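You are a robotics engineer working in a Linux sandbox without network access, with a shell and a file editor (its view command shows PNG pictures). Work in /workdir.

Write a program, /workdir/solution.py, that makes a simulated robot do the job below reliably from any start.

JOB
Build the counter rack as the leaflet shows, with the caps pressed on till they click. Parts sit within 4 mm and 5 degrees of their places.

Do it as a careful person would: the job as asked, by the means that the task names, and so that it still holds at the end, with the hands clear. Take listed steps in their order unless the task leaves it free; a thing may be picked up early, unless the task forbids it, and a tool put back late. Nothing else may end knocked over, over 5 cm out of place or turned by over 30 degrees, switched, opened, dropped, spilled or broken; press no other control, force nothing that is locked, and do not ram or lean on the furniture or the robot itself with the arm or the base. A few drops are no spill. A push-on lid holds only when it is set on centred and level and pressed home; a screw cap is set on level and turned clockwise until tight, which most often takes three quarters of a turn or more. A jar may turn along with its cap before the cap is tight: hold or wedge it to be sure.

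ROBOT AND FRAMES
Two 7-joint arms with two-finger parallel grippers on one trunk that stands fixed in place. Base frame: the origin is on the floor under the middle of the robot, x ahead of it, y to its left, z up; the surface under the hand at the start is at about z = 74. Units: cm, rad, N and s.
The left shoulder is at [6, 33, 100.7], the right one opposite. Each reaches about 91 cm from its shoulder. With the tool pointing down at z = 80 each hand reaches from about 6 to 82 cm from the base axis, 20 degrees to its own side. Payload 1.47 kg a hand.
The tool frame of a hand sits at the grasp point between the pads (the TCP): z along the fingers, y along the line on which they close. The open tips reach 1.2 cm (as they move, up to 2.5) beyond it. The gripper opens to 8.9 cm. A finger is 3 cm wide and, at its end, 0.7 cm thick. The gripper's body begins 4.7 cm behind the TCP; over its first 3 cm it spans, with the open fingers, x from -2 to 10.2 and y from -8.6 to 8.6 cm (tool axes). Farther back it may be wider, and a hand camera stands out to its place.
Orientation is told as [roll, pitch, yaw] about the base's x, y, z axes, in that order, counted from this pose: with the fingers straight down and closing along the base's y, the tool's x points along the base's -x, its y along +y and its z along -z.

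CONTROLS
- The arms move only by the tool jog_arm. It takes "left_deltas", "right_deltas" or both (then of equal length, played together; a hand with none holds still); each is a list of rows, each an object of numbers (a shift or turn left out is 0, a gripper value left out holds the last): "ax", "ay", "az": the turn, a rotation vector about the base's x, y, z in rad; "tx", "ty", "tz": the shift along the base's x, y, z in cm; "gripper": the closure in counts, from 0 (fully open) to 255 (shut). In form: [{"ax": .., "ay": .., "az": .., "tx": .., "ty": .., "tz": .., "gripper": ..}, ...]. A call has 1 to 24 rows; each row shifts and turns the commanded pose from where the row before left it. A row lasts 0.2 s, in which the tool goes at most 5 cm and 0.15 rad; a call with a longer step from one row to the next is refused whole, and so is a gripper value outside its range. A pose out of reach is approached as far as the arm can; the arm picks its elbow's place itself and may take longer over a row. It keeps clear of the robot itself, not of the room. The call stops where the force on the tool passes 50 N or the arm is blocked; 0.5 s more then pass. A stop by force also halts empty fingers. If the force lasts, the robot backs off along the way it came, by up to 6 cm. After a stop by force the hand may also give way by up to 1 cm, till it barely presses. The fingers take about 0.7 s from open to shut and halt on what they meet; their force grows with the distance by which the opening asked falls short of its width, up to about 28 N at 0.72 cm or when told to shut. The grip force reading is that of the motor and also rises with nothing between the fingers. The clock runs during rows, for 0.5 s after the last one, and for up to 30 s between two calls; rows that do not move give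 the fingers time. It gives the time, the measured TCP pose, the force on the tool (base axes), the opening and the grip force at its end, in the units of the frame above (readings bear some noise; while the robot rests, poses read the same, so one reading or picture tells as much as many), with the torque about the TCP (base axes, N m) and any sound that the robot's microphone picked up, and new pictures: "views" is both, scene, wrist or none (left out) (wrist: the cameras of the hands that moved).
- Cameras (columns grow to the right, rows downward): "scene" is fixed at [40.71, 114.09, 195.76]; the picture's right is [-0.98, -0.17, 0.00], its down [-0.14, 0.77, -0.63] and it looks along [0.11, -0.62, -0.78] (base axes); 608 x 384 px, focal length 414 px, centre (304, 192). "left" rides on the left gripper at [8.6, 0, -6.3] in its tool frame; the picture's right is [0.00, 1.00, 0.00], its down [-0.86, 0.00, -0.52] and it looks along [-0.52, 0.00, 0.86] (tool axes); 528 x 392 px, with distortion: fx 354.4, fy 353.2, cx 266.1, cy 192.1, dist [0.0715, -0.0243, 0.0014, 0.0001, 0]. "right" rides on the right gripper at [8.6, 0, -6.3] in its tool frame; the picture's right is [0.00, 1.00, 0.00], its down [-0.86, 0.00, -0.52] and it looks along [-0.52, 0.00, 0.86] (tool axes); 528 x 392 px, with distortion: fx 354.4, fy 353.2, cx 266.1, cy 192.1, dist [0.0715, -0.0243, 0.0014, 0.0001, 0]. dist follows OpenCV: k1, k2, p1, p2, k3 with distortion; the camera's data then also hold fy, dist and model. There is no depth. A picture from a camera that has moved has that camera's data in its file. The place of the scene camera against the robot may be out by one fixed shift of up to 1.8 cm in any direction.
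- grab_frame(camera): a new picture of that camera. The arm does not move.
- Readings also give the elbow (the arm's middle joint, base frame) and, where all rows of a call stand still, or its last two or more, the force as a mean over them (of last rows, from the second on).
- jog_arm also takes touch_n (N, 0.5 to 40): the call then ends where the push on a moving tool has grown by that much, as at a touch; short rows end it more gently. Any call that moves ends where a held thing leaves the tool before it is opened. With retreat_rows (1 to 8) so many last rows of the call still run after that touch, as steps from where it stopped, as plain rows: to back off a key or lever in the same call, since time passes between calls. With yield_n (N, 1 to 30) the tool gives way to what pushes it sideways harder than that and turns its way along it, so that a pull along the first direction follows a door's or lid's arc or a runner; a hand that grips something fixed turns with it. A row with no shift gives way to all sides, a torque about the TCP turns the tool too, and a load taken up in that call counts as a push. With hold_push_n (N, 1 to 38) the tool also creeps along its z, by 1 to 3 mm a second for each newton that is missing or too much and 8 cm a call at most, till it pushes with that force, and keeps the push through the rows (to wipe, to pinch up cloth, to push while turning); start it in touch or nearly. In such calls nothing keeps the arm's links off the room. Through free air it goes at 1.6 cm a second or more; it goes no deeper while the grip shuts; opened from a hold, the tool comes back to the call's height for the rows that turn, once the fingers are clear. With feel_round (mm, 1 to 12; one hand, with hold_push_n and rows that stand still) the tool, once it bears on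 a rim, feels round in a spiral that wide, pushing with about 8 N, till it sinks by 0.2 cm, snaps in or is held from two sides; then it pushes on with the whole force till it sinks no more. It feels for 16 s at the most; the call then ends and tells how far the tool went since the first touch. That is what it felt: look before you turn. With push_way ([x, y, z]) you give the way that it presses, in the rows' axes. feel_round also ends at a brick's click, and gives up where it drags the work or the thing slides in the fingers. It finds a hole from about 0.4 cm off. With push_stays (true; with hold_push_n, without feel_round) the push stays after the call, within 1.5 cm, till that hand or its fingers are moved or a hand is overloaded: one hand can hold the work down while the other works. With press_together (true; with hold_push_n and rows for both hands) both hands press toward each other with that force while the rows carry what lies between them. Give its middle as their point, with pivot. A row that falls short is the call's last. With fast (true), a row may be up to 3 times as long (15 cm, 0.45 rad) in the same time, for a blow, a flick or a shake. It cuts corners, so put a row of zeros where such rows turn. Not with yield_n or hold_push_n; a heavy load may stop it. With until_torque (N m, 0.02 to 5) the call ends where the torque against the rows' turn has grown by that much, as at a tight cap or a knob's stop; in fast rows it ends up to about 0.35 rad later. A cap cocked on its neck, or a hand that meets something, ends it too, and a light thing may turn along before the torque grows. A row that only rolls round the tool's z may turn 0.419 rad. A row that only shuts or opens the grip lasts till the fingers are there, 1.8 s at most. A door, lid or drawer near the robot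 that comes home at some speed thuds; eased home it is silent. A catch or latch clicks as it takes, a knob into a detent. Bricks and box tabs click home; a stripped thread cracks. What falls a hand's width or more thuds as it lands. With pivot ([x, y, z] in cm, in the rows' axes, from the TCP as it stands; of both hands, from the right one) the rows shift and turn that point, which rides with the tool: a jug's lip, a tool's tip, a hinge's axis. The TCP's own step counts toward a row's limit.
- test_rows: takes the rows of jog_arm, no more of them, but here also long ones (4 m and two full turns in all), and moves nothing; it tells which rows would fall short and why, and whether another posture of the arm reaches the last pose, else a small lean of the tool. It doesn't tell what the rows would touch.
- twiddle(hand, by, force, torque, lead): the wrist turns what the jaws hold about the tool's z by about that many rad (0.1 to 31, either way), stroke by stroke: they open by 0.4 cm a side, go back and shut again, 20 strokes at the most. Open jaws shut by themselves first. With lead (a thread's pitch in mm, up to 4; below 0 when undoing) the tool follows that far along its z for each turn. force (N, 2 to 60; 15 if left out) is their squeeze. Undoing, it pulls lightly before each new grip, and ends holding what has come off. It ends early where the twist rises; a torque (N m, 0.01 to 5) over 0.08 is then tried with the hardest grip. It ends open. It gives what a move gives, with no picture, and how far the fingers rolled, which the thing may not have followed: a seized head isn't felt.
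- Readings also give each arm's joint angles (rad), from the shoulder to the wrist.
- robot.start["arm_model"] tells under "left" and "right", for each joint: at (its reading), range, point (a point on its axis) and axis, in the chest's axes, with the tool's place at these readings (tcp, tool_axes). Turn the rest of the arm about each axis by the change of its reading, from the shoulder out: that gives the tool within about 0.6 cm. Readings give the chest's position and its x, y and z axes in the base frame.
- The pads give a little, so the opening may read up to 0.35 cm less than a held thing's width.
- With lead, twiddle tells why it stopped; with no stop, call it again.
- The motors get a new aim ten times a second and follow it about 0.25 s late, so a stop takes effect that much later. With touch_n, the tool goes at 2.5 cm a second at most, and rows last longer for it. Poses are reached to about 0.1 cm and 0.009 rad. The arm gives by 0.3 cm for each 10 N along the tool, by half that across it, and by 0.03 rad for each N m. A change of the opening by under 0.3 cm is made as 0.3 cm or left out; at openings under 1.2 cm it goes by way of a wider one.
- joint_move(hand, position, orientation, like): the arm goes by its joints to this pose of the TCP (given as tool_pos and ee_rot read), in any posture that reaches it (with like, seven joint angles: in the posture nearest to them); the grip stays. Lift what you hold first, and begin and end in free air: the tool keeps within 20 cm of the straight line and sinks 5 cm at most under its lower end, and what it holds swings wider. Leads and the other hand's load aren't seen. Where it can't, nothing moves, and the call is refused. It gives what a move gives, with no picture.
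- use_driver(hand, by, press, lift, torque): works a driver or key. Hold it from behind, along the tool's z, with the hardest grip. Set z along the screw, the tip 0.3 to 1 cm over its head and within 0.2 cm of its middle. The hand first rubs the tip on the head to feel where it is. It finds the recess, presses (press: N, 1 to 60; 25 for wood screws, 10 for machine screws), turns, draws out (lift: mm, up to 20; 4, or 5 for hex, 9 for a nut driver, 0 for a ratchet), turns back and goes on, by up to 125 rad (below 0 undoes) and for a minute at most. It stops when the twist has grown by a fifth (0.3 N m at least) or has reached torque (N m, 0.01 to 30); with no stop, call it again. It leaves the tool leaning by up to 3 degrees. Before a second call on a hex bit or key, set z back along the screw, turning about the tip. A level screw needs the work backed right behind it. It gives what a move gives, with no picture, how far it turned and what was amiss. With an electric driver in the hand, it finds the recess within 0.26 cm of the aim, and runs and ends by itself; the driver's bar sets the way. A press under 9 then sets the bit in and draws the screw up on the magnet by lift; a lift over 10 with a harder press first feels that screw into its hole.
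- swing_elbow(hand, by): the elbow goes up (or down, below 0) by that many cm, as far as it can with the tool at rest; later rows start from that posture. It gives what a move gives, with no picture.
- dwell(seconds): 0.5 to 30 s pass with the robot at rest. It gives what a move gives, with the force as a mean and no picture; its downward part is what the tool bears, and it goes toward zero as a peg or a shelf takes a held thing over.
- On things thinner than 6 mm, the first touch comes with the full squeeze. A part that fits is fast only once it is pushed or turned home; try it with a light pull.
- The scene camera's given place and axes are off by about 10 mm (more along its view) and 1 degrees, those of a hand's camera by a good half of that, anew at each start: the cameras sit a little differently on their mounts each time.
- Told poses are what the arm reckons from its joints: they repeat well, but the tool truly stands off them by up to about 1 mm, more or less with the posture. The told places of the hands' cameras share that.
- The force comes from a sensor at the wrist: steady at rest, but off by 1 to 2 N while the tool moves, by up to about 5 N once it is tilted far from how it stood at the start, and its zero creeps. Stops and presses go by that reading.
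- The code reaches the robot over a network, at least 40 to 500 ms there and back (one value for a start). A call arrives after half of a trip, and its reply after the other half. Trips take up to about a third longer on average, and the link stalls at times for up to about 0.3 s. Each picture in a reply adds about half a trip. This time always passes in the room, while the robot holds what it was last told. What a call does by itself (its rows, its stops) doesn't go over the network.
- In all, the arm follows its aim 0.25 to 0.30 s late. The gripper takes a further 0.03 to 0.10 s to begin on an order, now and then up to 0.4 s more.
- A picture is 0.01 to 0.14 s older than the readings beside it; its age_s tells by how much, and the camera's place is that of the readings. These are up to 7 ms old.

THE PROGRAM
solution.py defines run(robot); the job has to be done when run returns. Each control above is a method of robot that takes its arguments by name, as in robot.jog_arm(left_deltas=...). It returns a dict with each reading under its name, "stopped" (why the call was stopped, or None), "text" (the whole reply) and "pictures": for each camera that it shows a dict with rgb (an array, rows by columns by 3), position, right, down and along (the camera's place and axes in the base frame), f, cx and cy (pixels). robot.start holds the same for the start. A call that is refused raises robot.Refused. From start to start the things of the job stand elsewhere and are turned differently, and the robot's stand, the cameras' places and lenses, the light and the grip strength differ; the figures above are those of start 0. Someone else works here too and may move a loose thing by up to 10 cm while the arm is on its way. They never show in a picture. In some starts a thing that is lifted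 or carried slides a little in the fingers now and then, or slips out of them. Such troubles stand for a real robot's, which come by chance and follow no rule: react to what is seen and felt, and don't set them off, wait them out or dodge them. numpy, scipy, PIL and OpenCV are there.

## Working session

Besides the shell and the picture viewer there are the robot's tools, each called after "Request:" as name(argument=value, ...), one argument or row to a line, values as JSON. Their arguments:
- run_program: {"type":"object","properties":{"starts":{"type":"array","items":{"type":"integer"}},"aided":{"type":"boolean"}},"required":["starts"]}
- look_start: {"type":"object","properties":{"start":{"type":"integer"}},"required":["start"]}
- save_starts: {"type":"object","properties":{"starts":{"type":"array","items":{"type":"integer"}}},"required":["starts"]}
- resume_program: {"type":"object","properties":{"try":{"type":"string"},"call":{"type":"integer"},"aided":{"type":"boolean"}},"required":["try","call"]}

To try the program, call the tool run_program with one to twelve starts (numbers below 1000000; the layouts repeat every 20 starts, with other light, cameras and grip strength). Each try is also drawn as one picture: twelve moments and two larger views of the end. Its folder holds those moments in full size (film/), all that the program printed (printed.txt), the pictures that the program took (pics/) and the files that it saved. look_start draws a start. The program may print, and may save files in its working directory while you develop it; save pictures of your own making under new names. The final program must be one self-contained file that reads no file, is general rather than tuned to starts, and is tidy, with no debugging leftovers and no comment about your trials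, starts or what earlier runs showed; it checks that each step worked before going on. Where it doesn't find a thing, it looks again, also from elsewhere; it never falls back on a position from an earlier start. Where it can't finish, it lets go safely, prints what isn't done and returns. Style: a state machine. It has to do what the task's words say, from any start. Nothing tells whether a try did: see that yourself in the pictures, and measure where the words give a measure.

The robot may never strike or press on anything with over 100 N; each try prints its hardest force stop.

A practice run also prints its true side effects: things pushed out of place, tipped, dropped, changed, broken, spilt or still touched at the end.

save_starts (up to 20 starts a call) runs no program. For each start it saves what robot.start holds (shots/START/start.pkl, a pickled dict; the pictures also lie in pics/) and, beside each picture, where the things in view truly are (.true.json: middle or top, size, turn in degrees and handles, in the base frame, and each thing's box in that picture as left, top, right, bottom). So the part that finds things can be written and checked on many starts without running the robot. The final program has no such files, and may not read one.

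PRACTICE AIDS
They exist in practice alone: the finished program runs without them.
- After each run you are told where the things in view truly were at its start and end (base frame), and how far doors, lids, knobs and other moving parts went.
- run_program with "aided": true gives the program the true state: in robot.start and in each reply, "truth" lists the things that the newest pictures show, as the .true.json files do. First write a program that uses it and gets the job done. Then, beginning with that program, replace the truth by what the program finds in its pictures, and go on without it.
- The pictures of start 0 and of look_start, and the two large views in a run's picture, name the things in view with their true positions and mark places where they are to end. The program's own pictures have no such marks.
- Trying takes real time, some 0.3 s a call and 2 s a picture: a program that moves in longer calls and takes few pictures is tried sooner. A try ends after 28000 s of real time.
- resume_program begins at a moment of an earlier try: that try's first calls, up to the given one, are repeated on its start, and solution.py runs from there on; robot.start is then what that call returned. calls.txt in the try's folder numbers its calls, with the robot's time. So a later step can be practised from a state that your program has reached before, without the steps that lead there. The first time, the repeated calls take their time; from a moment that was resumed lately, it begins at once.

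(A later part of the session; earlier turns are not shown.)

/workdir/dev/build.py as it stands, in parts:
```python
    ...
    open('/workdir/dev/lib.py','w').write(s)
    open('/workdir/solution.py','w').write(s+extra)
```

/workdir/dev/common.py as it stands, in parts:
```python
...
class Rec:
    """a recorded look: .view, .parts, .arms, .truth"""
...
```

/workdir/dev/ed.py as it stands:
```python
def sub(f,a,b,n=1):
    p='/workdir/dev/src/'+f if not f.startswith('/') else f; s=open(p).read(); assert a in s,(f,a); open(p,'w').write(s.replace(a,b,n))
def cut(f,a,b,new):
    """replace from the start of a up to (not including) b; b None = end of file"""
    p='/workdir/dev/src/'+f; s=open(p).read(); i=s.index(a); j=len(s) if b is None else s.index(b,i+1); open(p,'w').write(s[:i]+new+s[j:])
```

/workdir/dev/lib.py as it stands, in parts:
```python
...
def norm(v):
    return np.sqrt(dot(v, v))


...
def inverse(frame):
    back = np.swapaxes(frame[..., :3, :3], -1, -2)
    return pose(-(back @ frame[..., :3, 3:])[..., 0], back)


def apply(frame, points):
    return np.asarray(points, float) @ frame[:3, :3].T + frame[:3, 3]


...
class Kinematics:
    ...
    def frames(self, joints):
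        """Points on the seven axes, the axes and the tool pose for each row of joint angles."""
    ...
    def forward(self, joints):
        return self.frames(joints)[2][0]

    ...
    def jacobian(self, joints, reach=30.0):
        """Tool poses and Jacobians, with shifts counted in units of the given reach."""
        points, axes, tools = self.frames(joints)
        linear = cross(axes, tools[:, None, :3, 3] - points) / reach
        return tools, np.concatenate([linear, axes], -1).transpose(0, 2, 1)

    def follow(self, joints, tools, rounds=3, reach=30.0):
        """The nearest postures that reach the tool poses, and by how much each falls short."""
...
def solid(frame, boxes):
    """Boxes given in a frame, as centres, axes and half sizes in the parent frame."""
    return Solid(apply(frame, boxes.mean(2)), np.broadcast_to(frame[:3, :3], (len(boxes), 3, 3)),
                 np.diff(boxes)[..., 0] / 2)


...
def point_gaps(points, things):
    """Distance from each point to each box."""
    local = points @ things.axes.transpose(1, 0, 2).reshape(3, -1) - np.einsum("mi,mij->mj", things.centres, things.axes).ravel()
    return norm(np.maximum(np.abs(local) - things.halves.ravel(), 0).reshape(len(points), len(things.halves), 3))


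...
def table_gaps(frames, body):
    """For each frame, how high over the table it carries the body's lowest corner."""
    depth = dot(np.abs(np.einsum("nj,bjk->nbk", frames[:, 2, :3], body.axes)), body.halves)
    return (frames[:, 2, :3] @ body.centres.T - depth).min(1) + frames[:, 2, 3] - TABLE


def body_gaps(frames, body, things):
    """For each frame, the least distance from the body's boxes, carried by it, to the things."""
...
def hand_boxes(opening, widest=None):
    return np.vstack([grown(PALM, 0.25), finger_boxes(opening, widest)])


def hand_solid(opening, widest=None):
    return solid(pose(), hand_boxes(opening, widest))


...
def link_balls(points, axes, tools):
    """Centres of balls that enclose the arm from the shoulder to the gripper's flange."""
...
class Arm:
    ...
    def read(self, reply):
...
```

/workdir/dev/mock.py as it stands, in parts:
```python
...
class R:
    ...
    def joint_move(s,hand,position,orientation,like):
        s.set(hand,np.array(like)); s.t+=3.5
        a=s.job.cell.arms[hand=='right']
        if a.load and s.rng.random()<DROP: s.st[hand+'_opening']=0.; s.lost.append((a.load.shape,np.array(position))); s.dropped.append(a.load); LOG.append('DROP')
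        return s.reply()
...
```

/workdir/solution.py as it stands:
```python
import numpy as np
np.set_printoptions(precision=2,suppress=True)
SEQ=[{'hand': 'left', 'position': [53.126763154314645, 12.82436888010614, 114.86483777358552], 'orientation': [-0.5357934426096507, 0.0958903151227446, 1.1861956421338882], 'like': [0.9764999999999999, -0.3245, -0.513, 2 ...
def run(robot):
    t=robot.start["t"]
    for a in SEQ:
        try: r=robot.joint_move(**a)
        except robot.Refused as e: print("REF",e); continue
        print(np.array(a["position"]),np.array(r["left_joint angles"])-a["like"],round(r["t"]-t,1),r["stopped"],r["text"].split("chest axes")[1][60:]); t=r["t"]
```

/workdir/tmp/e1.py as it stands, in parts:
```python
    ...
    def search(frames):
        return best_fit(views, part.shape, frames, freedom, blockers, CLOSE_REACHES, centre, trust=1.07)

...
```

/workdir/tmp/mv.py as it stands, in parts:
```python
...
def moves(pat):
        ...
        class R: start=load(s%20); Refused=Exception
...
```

Request:
resume_program(
  try="015_start4",
  call=29,
)

```text
start 4: the program ran to its end; ended at 98 s after 15 calls; force stops 0; side effects: none; picture: runs/017_start4/film.png
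truly, at the start (base frame, cm): rack upright middle [84.7, 40.2, 84.7], turned 102.0 degrees; rack beam middle [58.1, -30.4, 75.1], turned -1.0 degrees; rack upright middle [36.7, 13.2, 84.7], turned -73.0 degrees; rack beam middle [63.6, -36.3, 75.1], turned -1.0 degrees; rack upright middle [52.2, 40.9, 84.7], turned -82.0 degrees; rack beam middle [63.3, -40.2, 75.1], turned 2.0 degrees; rack upright middle [44.5, 25.8, 84.7], turned -139.0 degrees; rack beam middle [59.7, -44.5, 75.1], turned -1.0 degrees; rack deck middle [74.5, 16.0, 75.4], turned 2.0 degrees; rack deck middle [51.9, -56.3, 75.4], turned 178.0 degrees; upright cap middle [46.2, 7.5, 74.9], turned 121.0 degrees; upright cap middle [84.8, -16.9, 74.9], turned 170.0 degrees; upright cap middle [52.4, 1.1, 74.9], turned -80.0 degrees; upright cap middle [50.5, -12.0, 74.9], turned -171.0 degrees; rack plinth middle [66.0, -10.0, 75.9], turned -90.0 degrees
truly, at the end (base frame, cm): rack upright middle [84.7, 40.2, 84.7], turned 102.0 degrees; rack beam middle [58.1, -30.4, 75.1], turned -1.0 degrees; rack upright middle [36.7, 13.2, 84.7], turned -73.0 degrees; rack beam middle [63.6, -36.3, 75.1], turned -1.0 degrees; rack upright middle [64.4, 42.6, 75.0], turned -82.0 degrees; rack beam middle [63.3, -40.2, 75.1], turned 2.0 degrees; rack upright middle [44.5, 25.8, 84.7], turned -139.0 degrees; rack beam middle [59.7, -44.5, 75.1], turned -1.0 degrees; rack deck middle [74.5, 16.0, 75.4], turned 2.0 degrees; rack deck middle [51.9, -56.3, 75.4], turned 178.0 degrees; upright cap middle [46.2, 7.5, 74.9], turned 121.0 degrees; upright cap middle [84.8, -16.9, 74.9], turned 170.0 degrees; upright cap middle [52.4, 1.1, 74.9], turned -80.0 degrees; upright cap middle [50.5, -12.0, 74.9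], turned -171.0 degrees; upright holder middle [65.5, 33.0, 75.5], turned -90.0 degrees
[ 53.13  12.82 114.86] [-0.03  0.01  0.03 -0.    0.02  0.   -0.01] 2.4 None 
[ 42.65  18.08 106.  ] [ 0. -0.  0.  0.  0.  0. -0.] 2.4 None 
[ 41.  41. 112.] [ 0.14 -0.04 -0.08 -0.   -0.06  0.02  0.06] 2.2 None 
[ 41.  41. 106.] [ 0.1  -0.03 -0.07 -0.   -0.05  0.01  0.04] 2.0 None 
[ 64.  41. 106.] [-1.12  0.02  1.65 -0.01 -0.74  0.01  0.42] 2.7 None , 1.0]]
[ 64.  41. 102.] [-1.19  0.02  1.65 -0.   -0.73  0.01  0.43] 1.2 None 
[ 41.  41. 102.] [-0.01  0.    0.01  0.    0.   -0.   -0.  ] 2.7 None 
[ 41.  41. 100.] [-0.01  0.01  0.01 -0.    0.01 -0.   -0.  ] 1.1 None 
[ 64.  41. 100.] [ 1.52 -1.66 -0.43 -0.05 -1.6   0.3   0.88] 2.7 None 
[64. 41. 99.] [ 1.5  -1.68 -0.44 -0.05 -1.61  0.3   0.89] 1.1 None 
[41. 41. 99.] [-0.68 -1.68  1.3  -0.05 -1.3   0.3   1.17] 2.0 None , 1.0]]
[41. 41. 97.] [-0.7  -1.64  1.23 -0.05 -1.32  0.3   1.16] 1.1 None 
[64. 41. 97.] [ 1.5  -1.47 -0.73 -0.03 -1.37  0.13  0.8 ] 2.1 None 
[64. 41. 93.] [ 1.47 -1.55 -0.76 -0.03 -1.47  0.15  0.86] 1.1 None 
[41. 41. 93.] [-0.91 -1.31  1.15 -0.02 -1.18  0.1   0.99] 2.2 None , 1.0]]
```

```bash
cd /workdir/tmp && cat > /tmp/e.py <<'E'
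from mv import *
import re
M=moves('015_start4'); m=M[0]; K=m['cell'].arms[0].kinematics
src=open('/workdir/runs/017_start4/solution.py').read(); SEQ=eval(re.search(r'SEQ=(.*)\n',src).group(1))
errs=[np.array([float(x) for x in re.findall(r'\[([^\]]*)\]',l)[1].split()]) for l in open('/workdir/runs/017_start4/printed.txt') if l.startswith('[')]
q=None
for a,e in zip(SEQ,errs):
    like=np.array(a['like']); 
    if q is not None:
        def pf(b):
            P=K.frames(np.linspace(q,b,25))[2][:,:3,3]; d=P[-1]-P[0]; t=np.clip((P-P[0])@d/(d@d),0,1)
            return 'astray %.1f sink %.1f'%(norm(P-P[0]-t[:,None]*d).max(),min(P[0,2],P[-1,2])-P[:,2].min())
        print(np.array(a['position']),like,pf(like),'|',like+e,pf(like+e))
    q=like+e
E
cp /tmp/e.py e1.py; python3 e1.py
```

```text
[ 42.65  18.08 106.  ] [ 0.68 -0.29 -0.25  2.07 -0.07  1.36 -2.69] astray 0.8 sink 0.0 | [ 0.68 -0.29 -0.25  2.07 -0.07  1.36 -2.69] astray 0.8 sink 0.0
[ 41.  41. 112.] [ 0.52 -0.47 -0.55  1.97 -0.24  1.58 -3.12] astray 1.8 sink 0.0 | [ 0.66 -0.51 -0.63  1.97 -0.3   1.6  -3.06] astray 1.7 sink 0.0
[ 41.  41. 106.] [ 0.5  -0.5  -0.57  2.16 -0.27  1.42 -3.11] astray 0.1 sink 0.0 | [ 0.6  -0.53 -0.64  2.16 -0.32  1.43 -3.07] astray 0.1 sink 0.0
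[ 64.  41. 106.] [ 0.41  0.5  -0.8   1.24  0.35  1.54 -3.48] astray 3.2 sink 0.0 | [-0.71  0.52  0.85  1.23 -0.39  1.55 -3.06] astray 5.3 sink 0.0
[ 64.  41. 102.] [ 0.45  0.49 -0.8   1.38  0.35  1.42 -3.49] astray 4.8 sink 4.7 | [-0.74  0.51  0.85  1.38 -0.38  1.43 -3.06] astray 0.1 sink 0.0
[ 41.  41. 102.] [ 0.72 -0.59 -0.75  2.26 -0.4   1.35 -2.99] astray 6.8 sink 0.3 | [ 0.71 -0.59 -0.74  2.26 -0.4   1.35 -2.99] astray 6.8 sink 0.2
[ 41.  41. 100.] [ 0.72 -0.59 -0.78  2.31 -0.42  1.3  -2.99] astray 0.0 sink 0.0 | [ 0.71 -0.58 -0.77  2.31 -0.41  1.3  -2.99] astray 0.0 sink 0.0
[ 64.  41. 100.] [ 0.62  0.62 -1.08  1.42  0.54  1.42 -3.6 ] astray 3.0 sink 0.0 | [ 2.14 -1.04 -1.51  1.37 -1.06  1.72 -2.72] astray 9.1 sink 0.0
[64. 41. 99.] [ 0.62  0.62 -1.08  1.44  0.55  1.4  -3.61] astray 23.9 sink 0.0 | [ 2.12 -1.06 -1.52  1.39 -1.06  1.7  -2.72] astray 0.0 sink 0.0
[41. 41. 99.] [ 1.91  0.62 -2.31  2.33  0.47  1.29 -3.79] astray 5.6 sink 1.5 | [ 1.23 -1.06 -1.01  2.28 -0.83  1.59 -2.62] astray 2.0 sink 0.0
[41. 41. 97.] [ 1.9   0.61 -2.28  2.38  0.48  1.23 -3.79] astray 13.6 sink 10.5 | [ 1.2  -1.03 -1.05  2.33 -0.84  1.53 -2.63] astray 0.0 sink 0.0
[64. 41. 97.] [ 0.64  0.64 -1.07  1.49  0.56  1.35 -3.62] astray 7.3 sink 0.0 | [ 2.14 -0.83 -1.8   1.46 -0.81  1.48 -2.82] astray 1.2 sink 1.1
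[64. 41. 93.] [ 0.64  0.67 -1.05  1.57  0.6   1.26 -3.64] astray 22.3 sink 0.0 | [ 2.11 -0.88 -1.81  1.54 -0.87  1.41 -2.78] astray 0.1 sink 0.0
[41. 41. 93.] [ 1.89  0.57 -2.21  2.46  0.51  1.11 -3.79] astray 4.8 sink 0.1 | [ 0.98 -0.74 -1.06  2.44 -0.67  1.21 -2.8 ] astray 3.2 sink 0.0
```

```bash
cd /workdir/tmp && python3 - <<'E'
from mv import *
M=moves('015_start4'); m=[m for m in M if m['n']==30][0]; K=m['cell'].arms[0].kinematics
def arg(q):
    T=K.forward(q); return dict(hand='left',position=T[:3,3].tolist(),orientation=Rotation.from_matrix(T[:3,:3]@TOOL_DOWN).as_euler('xyz').tolist(),like=q.tolist())
q0,q1=m['q0'],m['like']
S=[round(s,1) for s in np.arange(-0.2,1.21,.1)]
A={s:arg(q0+s*(q1-q0)) for s in S}
open('/workdir/solution.py','w').write('import numpy as np\nnp.set_printoptions(precision=2,suppress=True)\nA='+repr({float(k):v for k,v in A.items()})+'''
def run(robot):
    st=dict(t=robot.start["t"],s=0.0)
    def go(s,say=False):
        a=A[s]
        try: r=robot.joint_move(**a)
        except robot.Refused as e:
            print("REF",st["s"],s); return False
        e=np.array(r["left_joint angles"])-a["like"]
        if say: print(st["s"],"->",s,e,round(r["t"]-st["t"],1))
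        st.update(t=r["t"],s=s); return np.abs(e).max()<.2
    def reach(s):
        if not go(s):
            go(0.0); go(round(s/2+.01,1)); assert go(s)
    for a,b in [(0.,.6),(0.,.7),(0.,.8),(.1,.9),(.2,1.),(.3,1.),(.4,1.),(.3,1.2),(.5,1.2),(1.,0.),(1.2,-.2),(-.2,.5),(-.2,.7)]:
        reach(a); go(b,True)
''')
E
```

```text
(no output)
```

Request:
resume_program(
  try="015_start4",
  call=29,
)

```text
start 4: the program crashed; ended at 131 s after 22 calls; force stops 0; side effects: none; picture: runs/018_start4/film.png
truly, at the start (base frame, cm): rack upright middle [84.7, 40.2, 84.7], turned 102.0 degrees; rack beam middle [58.1, -30.4, 75.1], turned -1.0 degrees; rack upright middle [36.7, 13.2, 84.7], turned -73.0 degrees; rack beam middle [63.6, -36.3, 75.1], turned -1.0 degrees; rack upright middle [52.2, 40.9, 84.7], turned -82.0 degrees; rack beam middle [63.3, -40.2, 75.1], turned 2.0 degrees; rack upright middle [44.5, 25.8, 84.7], turned -139.0 degrees; rack beam middle [59.7, -44.5, 75.1], turned -1.0 degrees; rack deck middle [74.5, 16.0, 75.4], turned 2.0 degrees; rack deck middle [51.9, -56.3, 75.4], turned 178.0 degrees; upright cap middle [46.2, 7.5, 74.9], turned 121.0 degrees; upright cap middle [84.8, -16.9, 74.9], turned 170.0 degrees; upright cap middle [52.4, 1.1, 74.9], turned -80.0 degrees; upright cap middle [50.5, -12.0, 74.9], turned -171.0 degrees; rack plinth middle [66.0, -10.0, 75.9], turned -90.0 degrees
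truly, at the end (base frame, cm): rack upright middle [84.7, 40.2, 84.7], turned 102.0 degrees; rack beam middle [58.1, -30.4, 75.1], turned -1.0 degrees; rack upright middle [44.3, 22.2, 75.7], turned 51.0 degrees; rack beam middle [63.6, -36.3, 75.1], turned -1.0 degrees; rack upright middle [52.2, 40.9, 84.7], turned -82.0 degrees; rack beam middle [63.3, -40.2, 75.1], turned 2.0 degrees; rack upright middle [40.5, 38.0, 75.0], turned -164.0 degrees; rack beam middle [59.7, -44.5, 75.1], turned -1.0 degrees; rack deck middle [74.5, 16.0, 75.4], turned 2.0 degrees; rack deck middle [51.9, -56.3, 75.4], turned 178.0 degrees; upright cap middle [46.2, 7.5, 74.9], turned 121.0 degrees; upright cap middle [84.8, -16.9, 74.9], turned 170.0 degrees; upright cap middle [52.4, 1.1, 74.9], turned -80.0 degrees; upright cap middle [50.5, -12.0, 74.9], turned -171.0 degrees; rack plinth middle [66.0, -10.0, 75.9], turned -90.0 degrees
0.0 -> 0.6 [-0.03 -0.01  0.04 -0.    0.01  0.   -0.02] 2.1
0.0 -> 0.7 [-0.03 -0.01  0.04  0.    0.02  0.   -0.02] 2.2
0.0 -> 0.8 [-0.05 -0.01  0.06 -0.    0.01 -0.   -0.02] 2.4
0.1 -> 0.9 [ 0.44  0.16 -0.52  0.01 -0.13  0.03  0.28] 2.3
0.2 -> 1.0 [ 0.64  1.09 -1.07  0.   -0.49  0.01  1.37] 2.7
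0.3 -> 1.0 [ 0.64  1.09 -1.08  0.   -0.5   0.01  1.39] 3.0
0.4 -> 1.0 [ 0.64  1.09 -1.07  0.   -0.49  0.01  1.37] 2.9
0.3 -> 1.2 [ 0.2  -0.89 -0.29  0.04 -3.19  2.53  2.39] 4.9
0.5 -> 1.2 [ 0.2  -0.88 -0.28  0.04 -3.18  2.53  2.39] 4.3
Traceback (most recent call last):
  File "solution.py", line 18, in run
    reach(a); go(b,True)
    ~~~~~^^^
  File "solution.py", line 16, in reach
    go(0.0); go(round(s/2+.01,1)); assert go(s)
                                          ~~^^^
AssertionError
```

```bash
cd /workdir/tmp && cat > mv3.py <<'E'
from mv import *
L.FAR=30.
def pairs(m,Q):
    cell=m['cell']; a=cell.arms[m['h']=='right']; o=a.other; K=a.kinematics
    fr=K.frames(Q); B=link_balls(*fr); T=fr[2]; of=o.kinematics.frames(m['other']); OB=link_balls(*of)[0]; hand=hand_solid(m['opening'][0])
    oh=solid(of[2][0],hand_boxes(m['opening'][1]))
    def hb(balls,r,body=hand): return np.array([(point_gaps(apply(inverse(t),b),body).min(1)-r).min() for t,b in zip(T,balls)])
    out=dict(self=hb(B[:,BODY_BALLS],LINK_RADII[BODY_BALLS]),
      fold=(norm(B[:,FORE_BALLS,None]-B[:,None,:2])-LINK_RADII[:2]-LINK_RADII[FORE_BALLS,None]).min((1,2)),
      other=np.min([(norm(B[:,:,None]-OB)-LINK_RADII-LINK_RADII[:,None]).min((1,2)),hb([OB]*len(T),LINK_RADII),
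               (point_gaps(B.reshape(-1,3),oh).min(1).reshape(len(T),-1)-LINK_RADII).min(1),body_gaps(T,hand,oh)],0),
      table=table_gaps(T,hand))
    return out
if __name__=='__main__':
    M=moves(sys.argv[1]); R=[]
    for m in M:
        p=pairs(m,np.linspace(m['q0'],m['like'],12)); R.append((m,p))
    for k in ('self','fold','other','table'):
        print(k)
        for m,p in sorted(R,key=lambda r:r[1][k].min()+ (10 if r[1][k].min()>r[1][k][0]-.8 else 0))[:12]:
            print('  ',m['run'][-1],m['n'],m['h'][0],'%.1f -> %.1f end %.1f'%(p[k][0],p[k].min(),p[k][-1]),'REF' if m['q1'] is None else 'err %.2f'%np.abs(m['q1']-m['like']).max(),m['q0'][5:],m['like'][5:])
E
python3 mv3.py '015*'
```

```text
self
   4 30 l 7.2 -> 3.6 end 3.6 err 1.38 [ 0.38 -0.17] [-1.16  0.06]
   4 168 l 4.8 -> 3.8 end 3.8 err 0.01 [-0.88  0.15] [-1.12  0.06]
   4 178 r 5.2 -> 3.9 end 3.9 err 0.08 [-0.78  1.08] [-1.14  0.19]
   4 208 r 4.9 -> 4.0 end 4.0 err 0.05 [-0.94  2.54] [-1.11  0.56]
   3 40 r 5.9 -> 4.1 end 4.4 err 0.06 [1.67 2.2 ] [1.88 0.13]
   3 134 r 5.3 -> 4.1 end 4.1 err 0.04 [2.13 2.41] [2.32 2.23]
   4 201 r 6.9 -> 4.1 end 4.1 err 0.07 [1.02 1.32] [-1.15  2.43]
   3 178 r 5.4 -> 4.2 end 4.2 err 0.07 [-0.73  1.04] [-1.07  0.19]
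   4 43 r 5.7 -> 4.2 end 4.2 err 0.09 [1.56 2.06] [2.04 0.81]
   4 132 r 5.1 -> 4.3 end 4.3 err 0.03 [ 1.78 -1.05] [ 1.82 -2.56]
   3 86 l 5.4 -> 4.3 end 4.3 err 0.02 [-0.89 -1.94] [-1.04 -0.56]
   4 20 r 7.0 -> 4.4 end 4.4 err 0.02 [0.58 0.29] [ 1.77 -1.56]
fold
   3 159 r 16.8 -> 4.7 end 4.7 err 0.00 [0.64 2.32] [0.66 0.61]
   3 137 r 18.8 -> 4.8 end 4.8 err 0.02 [0.78 2.17] [-0.37  2.02]
   4 58 r 18.2 -> 5.5 end 5.5 err 0.04 [ 0.97 -2.44] [ 0.21 -2.06]
   4 168 l 8.9 -> 5.5 end 5.5 err 0.01 [-0.88  0.15] [-1.12  0.06]
   4 176 r 7.7 -> 6.5 end 6.5 err 0.02 [ 0.27 -0.69] [-0.25  0.18]
   4 42 r 20.9 -> 7.0 end 7.0 err 0.05 [1.19 1.31] [1.58 2.06]
   4 212 r 18.2 -> 7.1 end 7.1 err 0.04 [-0.72  1.64] [0.25 2.56]
   3 39 r 24.1 -> 7.6 end 7.6 err 0.05 [1.16 1.45] [1.63 2.19]
   4 170 r 28.7 -> 7.7 end 7.7 err 0.02 [ 1.73 -1.9 ] [ 0.25 -0.69]
   3 121 l 20.9 -> 7.9 end 7.9 err 0.02 [0.68 0.31] [-0.66 -0.56]
   3 161 r 15.4 -> 8.6 end 8.6 err 0.02 [ 1.02 -1.68] [ 1.42 -0.49]
   4 167 l 13.8 -> 8.8 end 8.8 err 0.02 [-0.22  0.59] [-0.87  0.14]
other
   3 160 r 14.8 -> 0.6 end 0.6 err 0.03 [0.66 0.61] [ 1.02 -1.69]
   3 201 r 4.5 -> 1.6 end 5.7 err 0.03 [-0.5  -1.41] [-1.06 -1.45]
   4 198 l 4.2 -> 1.8 end 1.8 err 0.01 [ 1.01 -0.07] [0.89 0.31]
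   3 92 l 3.8 -> 2.3 end 2.3 err 0.08 [ 0.96 -2.  ] [ 1.02 -2.06]
   3 190 r 7.9 -> 2.4 end 6.4 err 0.01 [1.01 1.44] [1.29 1.41]
   3 202 r 5.8 -> 2.5 end 4.0 err 0.02 [-1.07 -1.43] [-0.7  -1.28]
   4 144 r 3.8 -> 2.6 end 6.1 err 0.04 [ 1.7  -1.05] [ 1.37 -1.19]
   4 98 l 6.1 -> 2.6 end 2.7 err 0.04 [1.58 0.59] [1.64 2.19]
   4 193 r 15.3 -> 2.7 end 2.7 err 0.02 [ 1.22 -1.69] [ 0.97 -0.44]
   3 180 l 5.6 -> 2.8 end 2.8 err 0.02 [ 1.11 -2.56] [ 1.06 -2.56]
   4 84 l 30.0 -> 2.8 end 2.8 err 0.01 [1.42 1.44] [ 0.83 -0.56]
   3 130 r 7.1 -> 2.8 end 3.0 err 0.06 [1.49 0.67] [1.51 2.13]
table
   3 202 r 3.3 -> 2.0 end 2.2 err 0.02 [-1.07 -1.43] [-0.7  -1.28]
   3 132 r 7.1 -> 2.4 end 2.4 err 0.00 [1.54 2.69] [1.95 2.64]
   3 40 r 6.2 -> 3.3 end 4.2 err 0.06 [1.67 2.2 ] [1.88 0.13]
   3 201 r 7.3 -> 3.4 end 3.4 err 0.03 [-0.5  -1.41] [-1.06 -1.45]
   4 137 r 7.1 -> 4.5 end 4.5 err 0.01 [1.45 2.56] [1.47 1.17]
   3 200 r 7.5 -> 4.5 end 7.3 err 0.03 [ 0.83 -1.7 ] [-0.49 -1.44]
   3 106 r 6.6 -> 5.0 end 5.0 err 0.01 [ 1.16 -2.44] [ 1.08 -2.57]
   3 72 r 9.2 -> 5.1 end 7.4 err 0.02 [1.29 0.18] [1.49 2.19]
   3 145 r 6.1 -> 5.1 end 5.1 err 0.06 [ 1.23 -1.18] [ 1.25 -1.06]
   4 144 r 25.2 -> 5.1 end 5.1 err 0.04 [ 1.7  -1.05] [ 1.37 -1.19]
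   3 75 r 7.3 -> 5.3 end 7.5 err 0.03 [1.5  2.18] [1.55 0.23]
   4 76 r 7.4 -> 5.8 end 10.5 err 0.04 [1.17 2.44] [0.99 0.07]
```

```bash
cd /workdir && python3 - <<'E'
import glob,re
for f in sorted(glob.glob('runs/014_*/log.txt'))+sorted(glob.glob('runs/013_*/log.txt'))[:3]:
    Ls=open(f).read().split('\n'); ctx=''; pos={}; op={}
    for i,l in enumerate(Ls):
        m=re.search(r'(move|jog) ([LR]).*-> \[([^\]]*)\].* op ([\d.]+)',l)
        if re.search(r'\]   (pick|put|handover|press)',l): ctx=re.sub(r' +',' ',l.split(']',1)[1])[:34]
        if 'REFUSED' in l and 'REFUSED' not in Ls[i-1]:
            nx=[re.search(r'move ([LR]).*-> \[([^\]]*)\]',x) for x in Ls[i:i+9]]; nx=[x for x in nx if x][:2]
            if not nx: continue
            h=nx[0].group(1); o='LR'[h=='L']
            P=lambda s:'(%s)'%','.join('%.0f'%float(x) for x in s.split())
            print(f[5:16],l.split()[0],ctx,'|',h,'op',op.get(h),P(pos[h]),*[P(x.group(2)) for x in nx],'other',P(pos.get(o,'')))
        if m: pos[m.group(2)]=m.group(3); op[m.group(2)]=m.group(4)
E
cd tmp; python3 - <<'E'
from mv import *
for n in (618,636,640): print(Rec('014_start23',n).arms['right']['joints'],Rec('014_start23',n).arms['left']['joints'])
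E
```

```text
014_start23 [58  put left far left upright [77.56  | L op 2.01 (51,45,100) (64,39,103) (73,32,104) other (52,-12,101)
014_start23 [60  put left far left upright [77.56  | L op 2.01 (73,32,104) (77,23,103) (76,13,98) other (52,-12,101)
014_start23 [111  put left near left upright [64.5  | L op 2.01 (56,30,92) (69,27,98) (73,25,102) other (70,-13,91)
014_start23 [317  put left lower far beam [77.35 -0 | R op 1.51 (63,-7,117) (60,-4,115) (59,-3,115) other (72,2,101)
014_start23 [318  put left lower far beam [77.35 -0 | R op 1.56 (60,-4,115) (59,-3,115) (59,-3,115) other (72,2,101)
014_start23 [319  put left lower far beam [77.35 -0 | R op 1.56 (59,-3,115) (59,-3,115) other (72,2,101)
014_start23 [320  put left lower far beam [77.35 -0 | R op 1.56 (59,-3,115) (57,-1,121) other (72,2,101)
014_start23 [321  put left lower far beam [77.35 -0 | R op 1.56 (57,-1,121) (56,0,119) (61,-5,123) other (72,2,101)
014_start23 [322  put left lower far beam [77.35 -0 | R op 1.51 (56,0,119) (61,-5,123) (57,-2,128) other (72,2,101)
014_start23 [559  put left upper deck [71.04 -0.08  | R op 2.45 (46,-3,137) (51,1,134) (54,8,126) other (72,-11,105)
014_start23 [560  put left upper deck [71.04 -0.08  | R op 2.45 (51,1,134) (54,8,126) (56,-19,157) other (72,-11,105)
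014_start23 [570  put left upper deck [71.04 -0.08  | R op 1.51 (59,-9,131) (60,0,123) (60,1,122) other (72,-11,98)
014_start23 [571  put left upper deck [71.04 -0.08  | R op 1.51 (60,0,123) (60,1,122) (59,2,122) other (72,-11,98)
014_start23 [572  put left upper deck [71.04 -0.08  | R op 1.51 (60,1,122) (59,2,122) (54,-20,127) other (72,-11,98)
014_start23 [573  put left upper deck [71.04 -0.08  | R op 1.51 (59,2,122) (54,-20,127) (50,-23,108) other (72,-11,98)
014_start23 [577  put left upper deck [71.04 -0.08  | R op 1.51 (56,-20,135) (58,-6,127) (58,-3,125) other (72,-11,98)
014_start23 [578  put left upper deck [71.04 -0.08  | R op 1.51 (58,-6,127) (58,-3,125) (58,-1,124) other (72,-11,98)
014_start23 [579  put left upper deck [71.04 -0.08  | R op 1.51 (58,-3,125) (58,-1,124) (58,7,121) other (72,-11,98)
014_start23 [580  put left upper deck [71.04 -0.08  | R op 1.51 (58,-1,124) (58,7,121) other (72,-11,98)
014_start23 [585  put left upper deck [71.04 -0.08  | R op 1.51 (58,7,121) (57,6,120) (57,6,120) other (72,-11,96)
014_start23 [586  put left upper deck [71.04 -0.08  | R op 1.51 (57,6,120) (57,6,120) (57,6,121) other (72,-11,96)
014_start23 [587  put left upper deck [71.04 -0.08  | R op 1.51 (57,6,120) (57,6,121) (59,-14,141) other (72,-11,96)
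014_start27 [505  put left upper deck [ 66.27 -10.0 | L op 0.32 (69,14,109) (65,1,107) (59,-10,105) other (40,-58,124)
014_start34 [200  put left lower far beam [72.54 -0 | R op 1.52 (58,-5,112) (53,-2,105) (50,-0,103) other (71,4,82)
014_start34 [201  put left lower far beam [72.54 -0 | R op 1.52 (53,-2,105) (50,-0,103) (49,0,102) other (71,4,82)
014_start34 [202  put left lower far beam [72.54 -0 | R op 1.52 (50,-0,103) (49,0,102) (49,0,102) other (71,4,82)
014_start34 [203  put left lower far beam [72.54 -0 | R op 1.52 (49,0,102) (49,0,102) (52,-9,95) other (71,4,82)
014_start34 [204  put left lower far beam [72.54 -0 | R op 1.52 (49,0,102) (52,-9,95) (50,-9,93) other (71,4,82)
013_start12 [88  put left near left upright [64.34 | L op 2.01 (75,61,91) (73,56,94) (71,49,98) other (64,-15,91)
013_start12 [139  handover from right at [ 2. -1.6  | R op 1.39 (62,-24,82) (63,-19,92) (62,-16,102) other (64,5,99)
013_start12 [142  handover from right at [ 2. -1.6  | R op 1.39 (53,-14,120) (50,-8,112) (44,-5,100) other (64,5,99)
013_start12 [527  put left upper deck [70.97 10.15  | R op 1.53 (50,-42,99) (57,-21,103) (56,-7,103) other (64,8,104)
013_start12 [528  put left upper deck [70.97 10.15  | R op 1.53 (57,-21,103) (56,-7,103) (50,7,102) other (64,8,104)
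[-0.04  0.41 -0.06  1.12  0.83  1.44 -0.68] [ 0.95  0.76 -0.4   1.18 -0.3   0.75  0.9 ]
[ 0.83  0.6   0.25  1.94 -2.22  1.5   2.56] [ 0.45  0.56 -0.2   1.38 -0.06  0.71  0.31]
[-0.34  0.56  0.89  1.68  1.18  0.37  0.2 ] [ 0.45  0.56 -0.2   1.38 -0.06  0.71  0.31]
```

```bash
cd /workdir && grep -n "did not get to" runs/01[34]_*/log.txt | cut -c1-150; dev/sl 014_start23 205 300 170 "load|work|faint"
```

```text
runs/014_start23/log.txt:228:[200 422s] !! HAND_OVER the left arm did not get to its posture sup 0.59 n 230
runs/014_start23/log.txt:243:[211 445s] !! HAND_OVER the left arm did not get to its posture sup 0.77 n 132
205 move L -> [28.11 2.54 124.78] F [-.2 .8 .1] op 1.51 
206 move L -> [27.71 .69 119.41] F [-.1 1.1 -.3] op 1.51 
209 jog L G157 -> [27.72 .71 119.43] F [-.1 .9 .1] op 3.43 
210 move L -> [40.23 37.36 130.78] F [.7 -.2 -.7] op 3.43 
211 move L -> [42.56 28.15 109.61] F [1. .2 -1.] op 3.43 
211 !! HAND_OVER the left arm did not get to its posture sup .77 n 132
211 handover from right at [9.23 0 1.23] z [-.71 0 -.71] y [0 1. 0]
212 move R -> [44.62 -2.39 98.17] F [-1.1 .4 -.5] op 1.39 
213 move R -> [42.9 -1.11 93.52] F [-.9 .3 -.9] op 1.39 
214 move L -> [45.47 32.03 121.5] F [.8 -.4 -.5] op 3.43 
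215 move L -> [24.47 15.34 105.11] F [-.3 .7 .8] op 3.43 
216 move L -> [26.62 -.69 102.93] F [-.5 .8 0] op 3.43 
217 jog L G212 -> [26.59 -.7 102.93] F [-.3 1. 0] op 1.51 
219 move L -> [37. 16.42 107.62] F [-.4 .9 .2] op 1.51 
220 move L -> [47.6 11.92 112.97] F [.1 .3 .1] op 1.51 
221 move L -> [48.23 4.87 112.78] F [0 .1 .2] op 1.51 
224 jog L G157 -> [48.24 4.87 112.78] F [0 0 .3] op 3.43 
225 move L -> [46.13 20.98 103.36] F [.8 0 -.5] op 3.43 
226 jog L [-.12 -1.68 -2.77] -> [45.95 19.2 100.55] F [.6 .1 -.2] op 3.43 
227 jog L [-.15 -2.59 -4.04] -> [45.79 16.66 96.48] F [.4 .3 -.3] op 3.43 
228 jog L G255 -> [45.87 16.69 96.46] F [.9 -.2 -.2] op 1.39 
229 jog R G158 -> [42.93 -1.17 93.55] F [-.8 .4 .5] op 3.32 
230 jog R [-1.38 -5.25 5.88] -> [41.46 -6.44 99.43] F [-1. .4 .4] op 3.32 
230 handover from left at [-9.51 0 -.87] z [.87 0 .5] y [0 1. 0]
231 move L -> [47.39 25.65 100.11] F [.7 .4 -1.2] op 1.39 
232 move L -> [49.74 14.83 102.12] F [.7 -.1 -1.8] op 1.39 
233 move R -> [36.51 .09 101.73] F [-.5 .4 .1] op 3.32 
234 move R -> [42.34 16.42 115.58] F [-1.5 1.2 .6] op 3.32 
235 move R -> [29.82 7.9 116.43] F [-1.2 1. .6] op 3.32 
236 jog R G212 -> [29.77 7.95 116.39] F [-1.2 1.1 .5] op 1.51 
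238 move R -> [46.54 9.67 126.12] F [-1.2 1.6 .4] op 1.51 
239 move R -> [41.79 -10.59 116.16] F [-1.4 .9 .4] op 1.51 
242 jog R G157 -> [41.78 -10.55 116.18] F [-1.2 .8 .8] op 3.43 
243 move R -> [47.22 -9.26 111.27] F [-.6 .7 -.1] op 3.43 
244 move R -> [48.11 -9.21 112.8] F [-.9 .8 -.5] op 3.43 
245 jog R [.56 3. -.63 .01 .01 0] -> [48.69 -6.19 112.14] F [-.8 .9 -.3] op 3.43 
246 jog R [.8 4.69 -.65] -> [49.5 -1.41 111.54] F [-.8 1.3 -.8] op 3.43 
247 jog R G255 -> [49.5 -1.4 111.52] F [-.7 1.1 -.5] op 1.39 
248 jog L G158 -> [49.73 14.86 102.1] F [.9 0 -.8] op 3.32 
249 jog L [1.98 7.7 .88] -> [51.69 22.54 103.02] F [.9 -.1 -1.] op 3.32 
249 handover from right at [8.87 0 -1.51] z [-.5 0 .87] y [0 -1. 0]
250 move R -> [46.03 .98 105.62] F [-.8 .8 .1] op 1.39 
251 move R -> [44.14 1.33 100.42] F [-1.1 .9 .4] op 1.39 
252 move R -> [43.9 .4 96.83] F [-1.2 .7 .8] op 1.39 
253 move R -> [45.03 -.64 95.16] F [-1.3 .6 .9] op 1.39 
254 move L -> [45.46 24.56 103.02] F [.7 .1 -1.] op 3.32 
255 jog L G212 -> [45.49 24.55 103.03] F [.8 .1 -1.] op 1.51 
257 move L -> [31.61 17.68 93.54] F [-.1 .3 0] op 1.51 
258 move L -> [31.78 5.97 102.6] F [-.2 .8 -.5] op 1.51 
261 jog L G157 -> [31.8 6. 102.58] F [.1 .7 -.6] op 3.43 
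262 move L -> [50.42 19.56 96.87] F [.2 -.1 -.5] op 3.43 
263 move L -> [55.41 20.59 95.19] F [.8 .3 -.5] op 3.43 
264 jog L [-.72 -2.39 -2.41 -.01 -.01 0] -> [54.61 18.17 92.79] F [.7 0 -.6] op 3.43 
265 jog L [-1.08 -3.52 -3.08] -> [53.54 14.68 89.61] F [.6 .1 -.4] op 3.43 
266 jog L G255 -> [53.57 14.69 89.65] F [.1 .5 -.6] op 1.39 
267 jog R G158 -> [45.1 -.66 95.23] F [-1.6 .6 .9] op 3.32 
268 jog R [-3.16 -4.3 5.96] -> [41.93 -4.88 101.25] F [-1.2 .5 .8] op 3.32 
268 handover from left at [-9.51 0 .87] z [.87 0 -.5] y [0 1. 0]
269 move L -> [55.98 24.68 94.12] F [.6 .1 -1.7] op 1.39 
270 move L -> [44.24 18.81 97.19] F [1. 0 -2.] op 1.39 
271 move R -> [61.25 -17.83 142.79] F [.1 1.7 -.9] op 3.32 
272 move R -> [21.58 14.38 114.7] F [-1.3 1.3 .5] op 3.32 
273 jog R G212 -> [21.59 14.38 114.7] F [-1.4 1.3 .6] op 1.51 
275 move R -> [35.01 1.86 118.05] F [.4 -.6 -.5] op 1.51 
276 move R -> [49.09 -5.57 110.86] F [.1 .3 -.9] op 1.51 
279 jog R G157 -> [49.07 -5.55 110.85] F [.1 .2 -1.1] op 3.43 
280 move R -> [61.23 -17.26 105.6] F [-1.4 .2 .5] op 3.43 
281 move R -> [70.66 -22.15 119.77] F [-1.5 1. .8] op 3.43 
282 move R -> [51.64 1.48 128.04] F [-1.5 .9 .1] op 3.43 
283 move R -> [40.39 2.19 116.9] F [-1.7 1. .5] op 3.43 
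284 jog R [.71 2.48 -1.78 0 -.01 .01] -> [41.17 4.64 115.11] F [-1.1 .5 .4] op 3.43 
285 jog R [1.05 3.89 -2.61] -> [42.3 8.43 112.47] F [-1. .4 .6] op 3.43 
286 jog R G255 -> [42.25 8.45 112.49] F [-1.3 .4 .6] op 1.39 
287 jog L G158 -> [44.2 18.84 97.17] F [.8 0 -.8] op 3.32 
288 jog L [2.64 7.54 -.49] -> [46.78 26.37 96.66] F [.5 -.1 -.8] op 3.32 
288 handover from right at [1.59 1.54 0] z [.26 -.97 0] y [0 0 1.]
289 move R -> [43.59 -3.46 106.12] F [-.9 .1 .8] op 1.39 
290 move L -> [55.59 19.08 107.38] F [.7 -.2 -.7] op 3.32 
291 jog L G212 -> [55.6 19.08 107.38] F [.7 -.2 -.9] op 1.51 
293 move L -> [58.8 35.76 94.51] F [.5 .1 -.3] op 1.51 
294 move L -> [64.3 43.92 101.22] F [0 .6 -.2] op 1.51 
295 move L -> [37.96 14.69 105.95] F [.5 .3 -.8] op 1.51 
298 jog L G135 -> [38.06 14.71 105.94] F [.6 .7 -.8] op 4.11 
299 move L -> [66.64 23.64 115.51] F [-.2 .7 -.4] op 4.11 
300 move L -> [70.7 24.05 115.41] F [-.3 1.1 -.1] op 4.11 
```

```bash
cd /workdir/tmp && python3 - <<'E'
from mv3 import *
M=moves('015_start4'); m=M[0]
print('q6 \\ q7',np.arange(0,3.1,.3))
for q6 in np.r_[np.arange(-1.6,-.3,.2),np.arange(1.4,3.1,.2)]:
    Q=np.tile([0,0,0,1.5,0,q6,0.],(11,1)); Q[:,6]=np.arange(0,3.1,.3); p=pairs(m,Q)['self']; Q[:,6]*=-1
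    print('%4.1f'%q6,p.round(1),pairs(m,Q)['self'].round(1))
E
```

```text
q6 \ q7 [0.  0.3 0.6 0.9 1.2 1.5 1.8 2.1 2.4 2.7 3. ]
-1.6 [1.5 1.2 1.  1.1 1.1 1.1 1.  1.1 1.4 1.6 1.6] [1.5 1.6 1.5 1.2 1.  1.1 1.1 1.1 1.  1.1 1.4]
-1.4 [2.6 2.5 2.8 3.1 3.3 3.1 2.7 2.5 2.6 2.7 2.7] [2.6 2.7 2.7 2.5 2.6 2.9 3.2 3.2 3.  2.6 2.5]
-1.2 [3.5 3.4 3.7 4.  4.1 4.  3.6 3.4 3.6 3.7 3.6] [3.5 3.6 3.6 3.5 3.5 3.8 4.1 4.1 3.9 3.6 3.4]
-1.0 [4.3 4.3 4.7 4.9 5.  4.8 4.4 4.3 4.5 4.5 4.4] [4.3 4.5 4.5 4.4 4.3 4.6 4.9 5.  4.8 4.5 4.3]
-0.8 [5.1 5.2 5.5 5.8 5.7 5.5 5.1 5.1 5.3 5.3 5.2] [5.1 5.3 5.3 5.2 5.1 5.3 5.7 5.8 5.7 5.3 5.1]
-0.6 [5.7 5.9 6.3 6.5 6.4 6.1 5.8 5.8 6.  6.  5.8] [5.7 5.9 6.  5.9 5.7 5.9 6.3 6.5 6.4 6.1 5.8]
-0.4 [6.3 6.6 7.  7.1 7.  6.5 6.3 6.5 6.6 6.5 6.3] [6.3 6.4 6.6 6.6 6.3 6.4 6.8 7.1 7.1 6.8 6.4]
 1.4 [6.3 7.4 7.6 6.8 5.8 5.5 6.1 6.5 6.  5.5 5.9] [6.3 5.6 5.7 6.4 6.4 5.7 5.6 6.3 7.4 7.6 6.9]
 1.6 [5.8 6.9 7.1 6.3 5.2 4.9 5.5 6.  5.4 4.9 5.3] [5.8 5.  5.1 5.8 5.8 5.1 5.  5.7 6.9 7.1 6.4]
 1.8 [5.1 6.3 6.6 5.7 4.6 4.3 4.9 5.3 4.8 4.2 4.6] [5.1 4.3 4.4 5.2 5.2 4.4 4.3 5.1 6.3 6.6 5.7]
 2.0 [4.4 5.6 5.9 5.1 3.9 3.5 4.1 4.7 4.1 3.5 3.9] [4.4 3.6 3.7 4.5 4.5 3.7 3.6 4.5 5.7 5.9 5. ]
 2.2 [3.6 4.9 5.2 4.5 3.2 2.7 3.3 3.9 3.4 2.8 3.1] [3.6 2.8 3.  3.8 3.7 2.9 2.9 3.8 5.  4.5 4.2]
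 2.4 [2.7 4.1 4.5 3.9 2.5 1.9 2.5 3.1 2.8 2.  1.7] [2.7 1.9 2.3 3.1 2.9 2.  2.1 3.2 3.4 2.  1.6]
 2.6 [ 1.8  3.2  3.1  3.2  1.9  1.1  1.6  2.3  2.1  1.2 -0.9] [ 1.8  1.1  1.6  2.3  2.   1.2  1.4  2.6  1.7 -0.7 -1.2]
 2.8 [ 0.9  1.2  1.1  0.9  0.7  0.4  0.6  1.1  0.6 -1.  -3. ] [ 0.9  0.3  0.6  0.7  1.1  0.3  0.5  0.7  0.2 -3.1 -3.9]
 3.0 [-1.6 -1.4 -1.6 -1.5 -2.  -1.1 -1.1 -1.5 -2.  -2.7 -5.2] [-1.6 -1.4 -1.9 -1.7 -1.3 -1.  -1.6 -1.9 -1.6 -4.4 -5.2]
```

```bash
cd /workdir/tmp && python3 - <<'E'
from mv import *
M=moves('015_start4'); m=[m for m in M if m['n']==30][0]; K=m['cell'].arms[0].kinematics
def arg(q):
    T=K.forward(q); return dict(hand='left',position=T[:3,3].tolist(),orientation=Rotation.from_matrix(T[:3,:3]@TOOL_DOWN).as_euler('xyz').tolist(),like=q.tolist())
q0,q1=m['q0'],m['like']; a,b=q0+.4*(q1-q0),q1
T=[]
def case(name,d,only=None):
    s,e=a+d,b+d
    if only is not None: s=e.copy(); s[only]=(a+d)[only]
    T.append((name,arg(s),arg(e))); print(name,K.forward(s)[:3,3],K.forward(e)[:3,3])
E=np.eye(7)
case('same',0*E[0]); case('q6 only',0*E[0],[5]); case('arm only',0*E[0],[0,1,2,3,4]); case('q7+1.5',1.5*E[6]); case('q7-1.5',-1.5*E[6]); case('q7+2.8',2.8*E[6])
case('q1-.7',-.7*E[0]); case('q2-.4',-.4*E[1]); case('q4-.5',-.5*E[3]); case('q5+1',1*E[4]); case('q6+.5',.5*E[5])
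open('/workdir/solution.py','w').write('import numpy as np\nnp.set_printoptions(precision=2,suppress=True)\nT='+repr(T)+'''
def run(robot):
    def go(a):
        try: r=robot.joint_move(**a)
        except robot.Refused as e: return "REF"
        return np.array(r["left_joint angles"])-a["like"]
    for name,s,e in T:
        print(name,go(s),go(e)); go(s)
''')
E
```

```text
same [54.29 -8.21 99.84] [ 40.1   -8.01 103.67]
q6 only [36.87 -3.31 81.37] [ 40.1   -8.01 103.67]
arm only [ 49.27  -8.89 122.29] [ 40.1   -8.01 103.67]
q7+1.5 [54.29 -8.22 99.84] [ 40.1   -8.01 103.68]
q7-1.5 [54.29 -8.21 99.84] [ 40.11  -8.   103.68]
q7+2.8 [54.29 -8.22 99.85] [ 40.1   -8.01 103.68]
q1-.7 [69.49 32.58 99.84] [ 58.51  23.6  103.67]
q2-.4 [ 53.69  -4.74 118.92] [ 40.2   -3.67 119.1 ]
q4-.5 [ 56.9  -16.35 128.37] [ 41.36 -15.68 126.83]
q5+1 [58.5   3.56 97.77] [ 46.76  15.55 101.08]
q6+.5 [50.31 -2.34 89.21] [40.28 -7.21 90.92]
```

Request:
resume_program(
  try="015_start4",
  call=29,
)

```text
start 4: the program ran to its end; ended at 163 s after 33 calls; force stops 0; side effects: none; picture: runs/019_start4/film.png
truly, at the start (base frame, cm): rack upright middle [84.7, 40.2, 84.7], turned 102.0 degrees; rack beam middle [58.1, -30.4, 75.1], turned -1.0 degrees; rack upright middle [36.7, 13.2, 84.7], turned -73.0 degrees; rack beam middle [63.6, -36.3, 75.1], turned -1.0 degrees; rack upright middle [52.2, 40.9, 84.7], turned -82.0 degrees; rack beam middle [63.3, -40.2, 75.1], turned 2.0 degrees; rack upright middle [44.5, 25.8, 84.7], turned -139.0 degrees; rack beam middle [59.7, -44.5, 75.1], turned -1.0 degrees; rack deck middle [74.5, 16.0, 75.4], turned 2.0 degrees; rack deck middle [51.9, -56.3, 75.4], turned 178.0 degrees; upright cap middle [46.2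, 7.5, 74.9], turned 121.0 degrees; upright cap middle [84.8, -16.9, 74.9], turned 170.0 degrees; upright cap middle [52.4, 1.1, 74.9], turned -80.0 degrees; upright cap middle [50.5, -12.0, 74.9], turned -171.0 degrees; rack plinth middle [66.0, -10.0, 75.9], turned -90.0 degrees
truly, at the end (base frame, cm): rack upright middle [84.7, 40.2, 84.7], turned 102.0 degrees; rack beam middle [58.1, -30.4, 75.1], turned -1.0 degrees; rack upright middle [36.7, 13.2, 84.7], turned -73.0 degrees; rack beam middle [63.6, -36.3, 75.1], turned -1.0 degrees; rack upright middle [52.2, 40.9, 84.7], turned -82.0 degrees; rack beam middle [63.3, -40.2, 75.1], turned 2.0 degrees; rack upright middle [44.5, 25.8, 84.7], turned -139.0 degrees; rack beam middle [59.7, -44.5, 75.1], turned -1.0 degrees; rack deck middle [74.5, 16.0, 75.4], turned 2.0 degrees; rack deck middle [51.9, -56.3, 75.4], turned 178.0 degrees; upright cap middle [46.2, 7.5, 74.9], turned 121.0 degrees; upright cap middle [84.8, -16.9, 74.9], turned 170.0 degrees; upright cap middle [52.4, 1.1, 74.9], turned -80.0 degrees; upright cap middle [50.5, -12.0, 74.9], turned -171.0 degrees; rack plinth middle [66.0, -10.0, 75.9], turned -90.0 degrees; upright holder middle [65.5, 33.0, 75.5], turned -90.0 degrees
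same [ 0.01  0.01 -0.03  0.   -0.11 -0.01  0.1 ] [ 0.64  1.09 -1.07  0.01 -0.49  0.01  1.38]
q6 only [-0.02 -0.    0.01 -0.    0.    0.   -0.01] [-0.05 -0.    0.05 -0.    0.   -0.01 -0.01]
arm only [-0.07 -0.02  0.08  0.    0.    0.01 -0.03] [-0.06 -0.    0.06 -0.    0.   -0.01 -0.01]
q7+1.5 [-0.03 -0.    0.05 -0.    0.11  0.   -0.1 ] [ 0.66  0.78 -0.96  0.02 -0.37  0.06  1.01]
q7-1.5 [ 0.04  0.01 -0.1  -0.01 -0.25 -0.    0.23] [-2.67  0.29  2.64 -0.08 -3.02  1.99  2.37]
q7+2.8 [-0.08 -0.01  0.16 -0.01  0.33 -0.01 -0.31] REF
q1-.7 [-0.02 -0.    0.03  0.    0.04  0.   -0.04] [ 0.64  1.09 -1.07  0.01 -0.49  0.02  1.37]
q2-.4 [-0.07  0.01  0.03 -0.   -0.17 -0.    0.16] [-1.88 -0.84  1.61 -0.14  2.72  1.75 -1.92]
q4-.5 [-0.01 -0.    0.02  0.01  0.04 -0.01 -0.04] [-1.99 -0.81  1.8  -0.03 -3.17  1.86 -2.75]
q5+1 [ 0.01 -0.   -0.01  0.02 -0.09 -0.    0.08] [-0.01 -0.01  0.01  0.   -0.   -0.    0.  ]
q6+.5 [-0.02 -0.    0.02  0.   -0.04  0.    0.03] [ 0.    0.   -0.01  0.   -0.01 -0.    0.01]
```

```bash
cd /workdir/tmp && cat > mv4.py <<'E'
from mv import *
M=moves('015*'); D=[]
for m in M:
    K=m['cell'].arms[m['h']=='right'].kinematics; T=K.forward(m['like'])
    q,e=K.follow(m['q0'],T[None],30); 
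    J=K.jacobian(m['like'])[1][0]; n=np.linalg.svd(J)[2][-1]
    D.append(((q[0]-m['like'])@n,(m['q1']-m['like'])@n,(m['q0']-m['like'])@n,norm(m['q1']-m['like']),np.abs(m['like']-m['q0']).max(),norm(q[0]-m['like']),e[0]))
D=np.array(D)
for lo,hi in ((0,.05),(.05,.1),(.1,.2),(.2,.4),(.4,.8),(.8,1.5),(1.5,9)):
    s=(D[:,5]>=lo)&(D[:,5]<hi); print(lo,hi,s.sum(),'actual err',np.percentile(D[s,3],[10,50,90]),'sign agree %.2f'%np.mean(np.sign(D[s,0])==np.sign(D[s,1])))
for lo,hi in ((0,.2),(.2,.5),(.5,1),(1,1.5),(1.5,3)):
    s=(D[:,4]>=lo)&(D[:,4]<hi); print('dq',lo,hi,s.sum(),np.percentile(D[s,3],[10,50,90]))
m=[m for m in M if m['run']=='015_start4' and m['n']==30][0]; K=m['cell'].arms[0].kinematics
for s0,s1 in ((0,.8),(0,.9),(0,1),(.4,1),(.5,1),(1,.5),(.65,1)):
    a,b=(m['q0']+s*(m['like']-m['q0']) for s in (s0,s1)); q,e=K.follow(a,K.forward(b)[None],30); print(s0,s1,q-b,e)
E
python3 mv4.py
```

```text
0 0.05 37 actual err [0.01 0.03 0.07] sign agree 0.73
0.05 0.1 28 actual err [0.02 0.04 0.09] sign agree 0.64
0.1 0.2 74 actual err [0.01 0.03 0.11] sign agree 0.73
0.2 0.4 93 actual err [0.01 0.04 0.14] sign agree 0.60
0.4 0.8 103 actual err [0.01 0.04 0.1 ] sign agree 0.66
0.8 1.5 40 actual err [0.01 0.04 0.12] sign agree 0.72
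1.5 9 34 actual err [0.02 0.04 0.14] sign agree 0.59
dq 0 0.2 16 [0.02 0.03 0.08]
dq 0.2 0.5 27 [0.01 0.02 0.1 ]
dq 0.5 1 125 [0.01 0.04 0.13]
dq 1 1.5 113 [0.01 0.03 0.12]
dq 1.5 3 128 [0.01 0.04 0.12]
0 0.8 [[ 0.56  0.49 -0.82 -0.01 -0.46 -0.03  0.81]] [0.]
0 0.9 [[ 0.52 -0.58 -0.54 -0.15 -2.96  1.66  2.47]] [0.]
0 1 [[ 0.14 -0.55 -0.19 -0.1  -3.05  1.91  2.62]] [0.]
0.4 1 [[ 0.18  0.04 -0.2   0.   -0.02  0.01  0.07]] [0.]
0.5 1 [[ 0.07  0.01 -0.07  0.   -0.01  0.    0.02]] [0.]
1 0.5 [[-0. -0.  0. -0.  0. -0. -0.]] [0.]
0.65 1 [[ 0.01  0.   -0.01  0.   -0.    0.    0.  ]] [0.]
```

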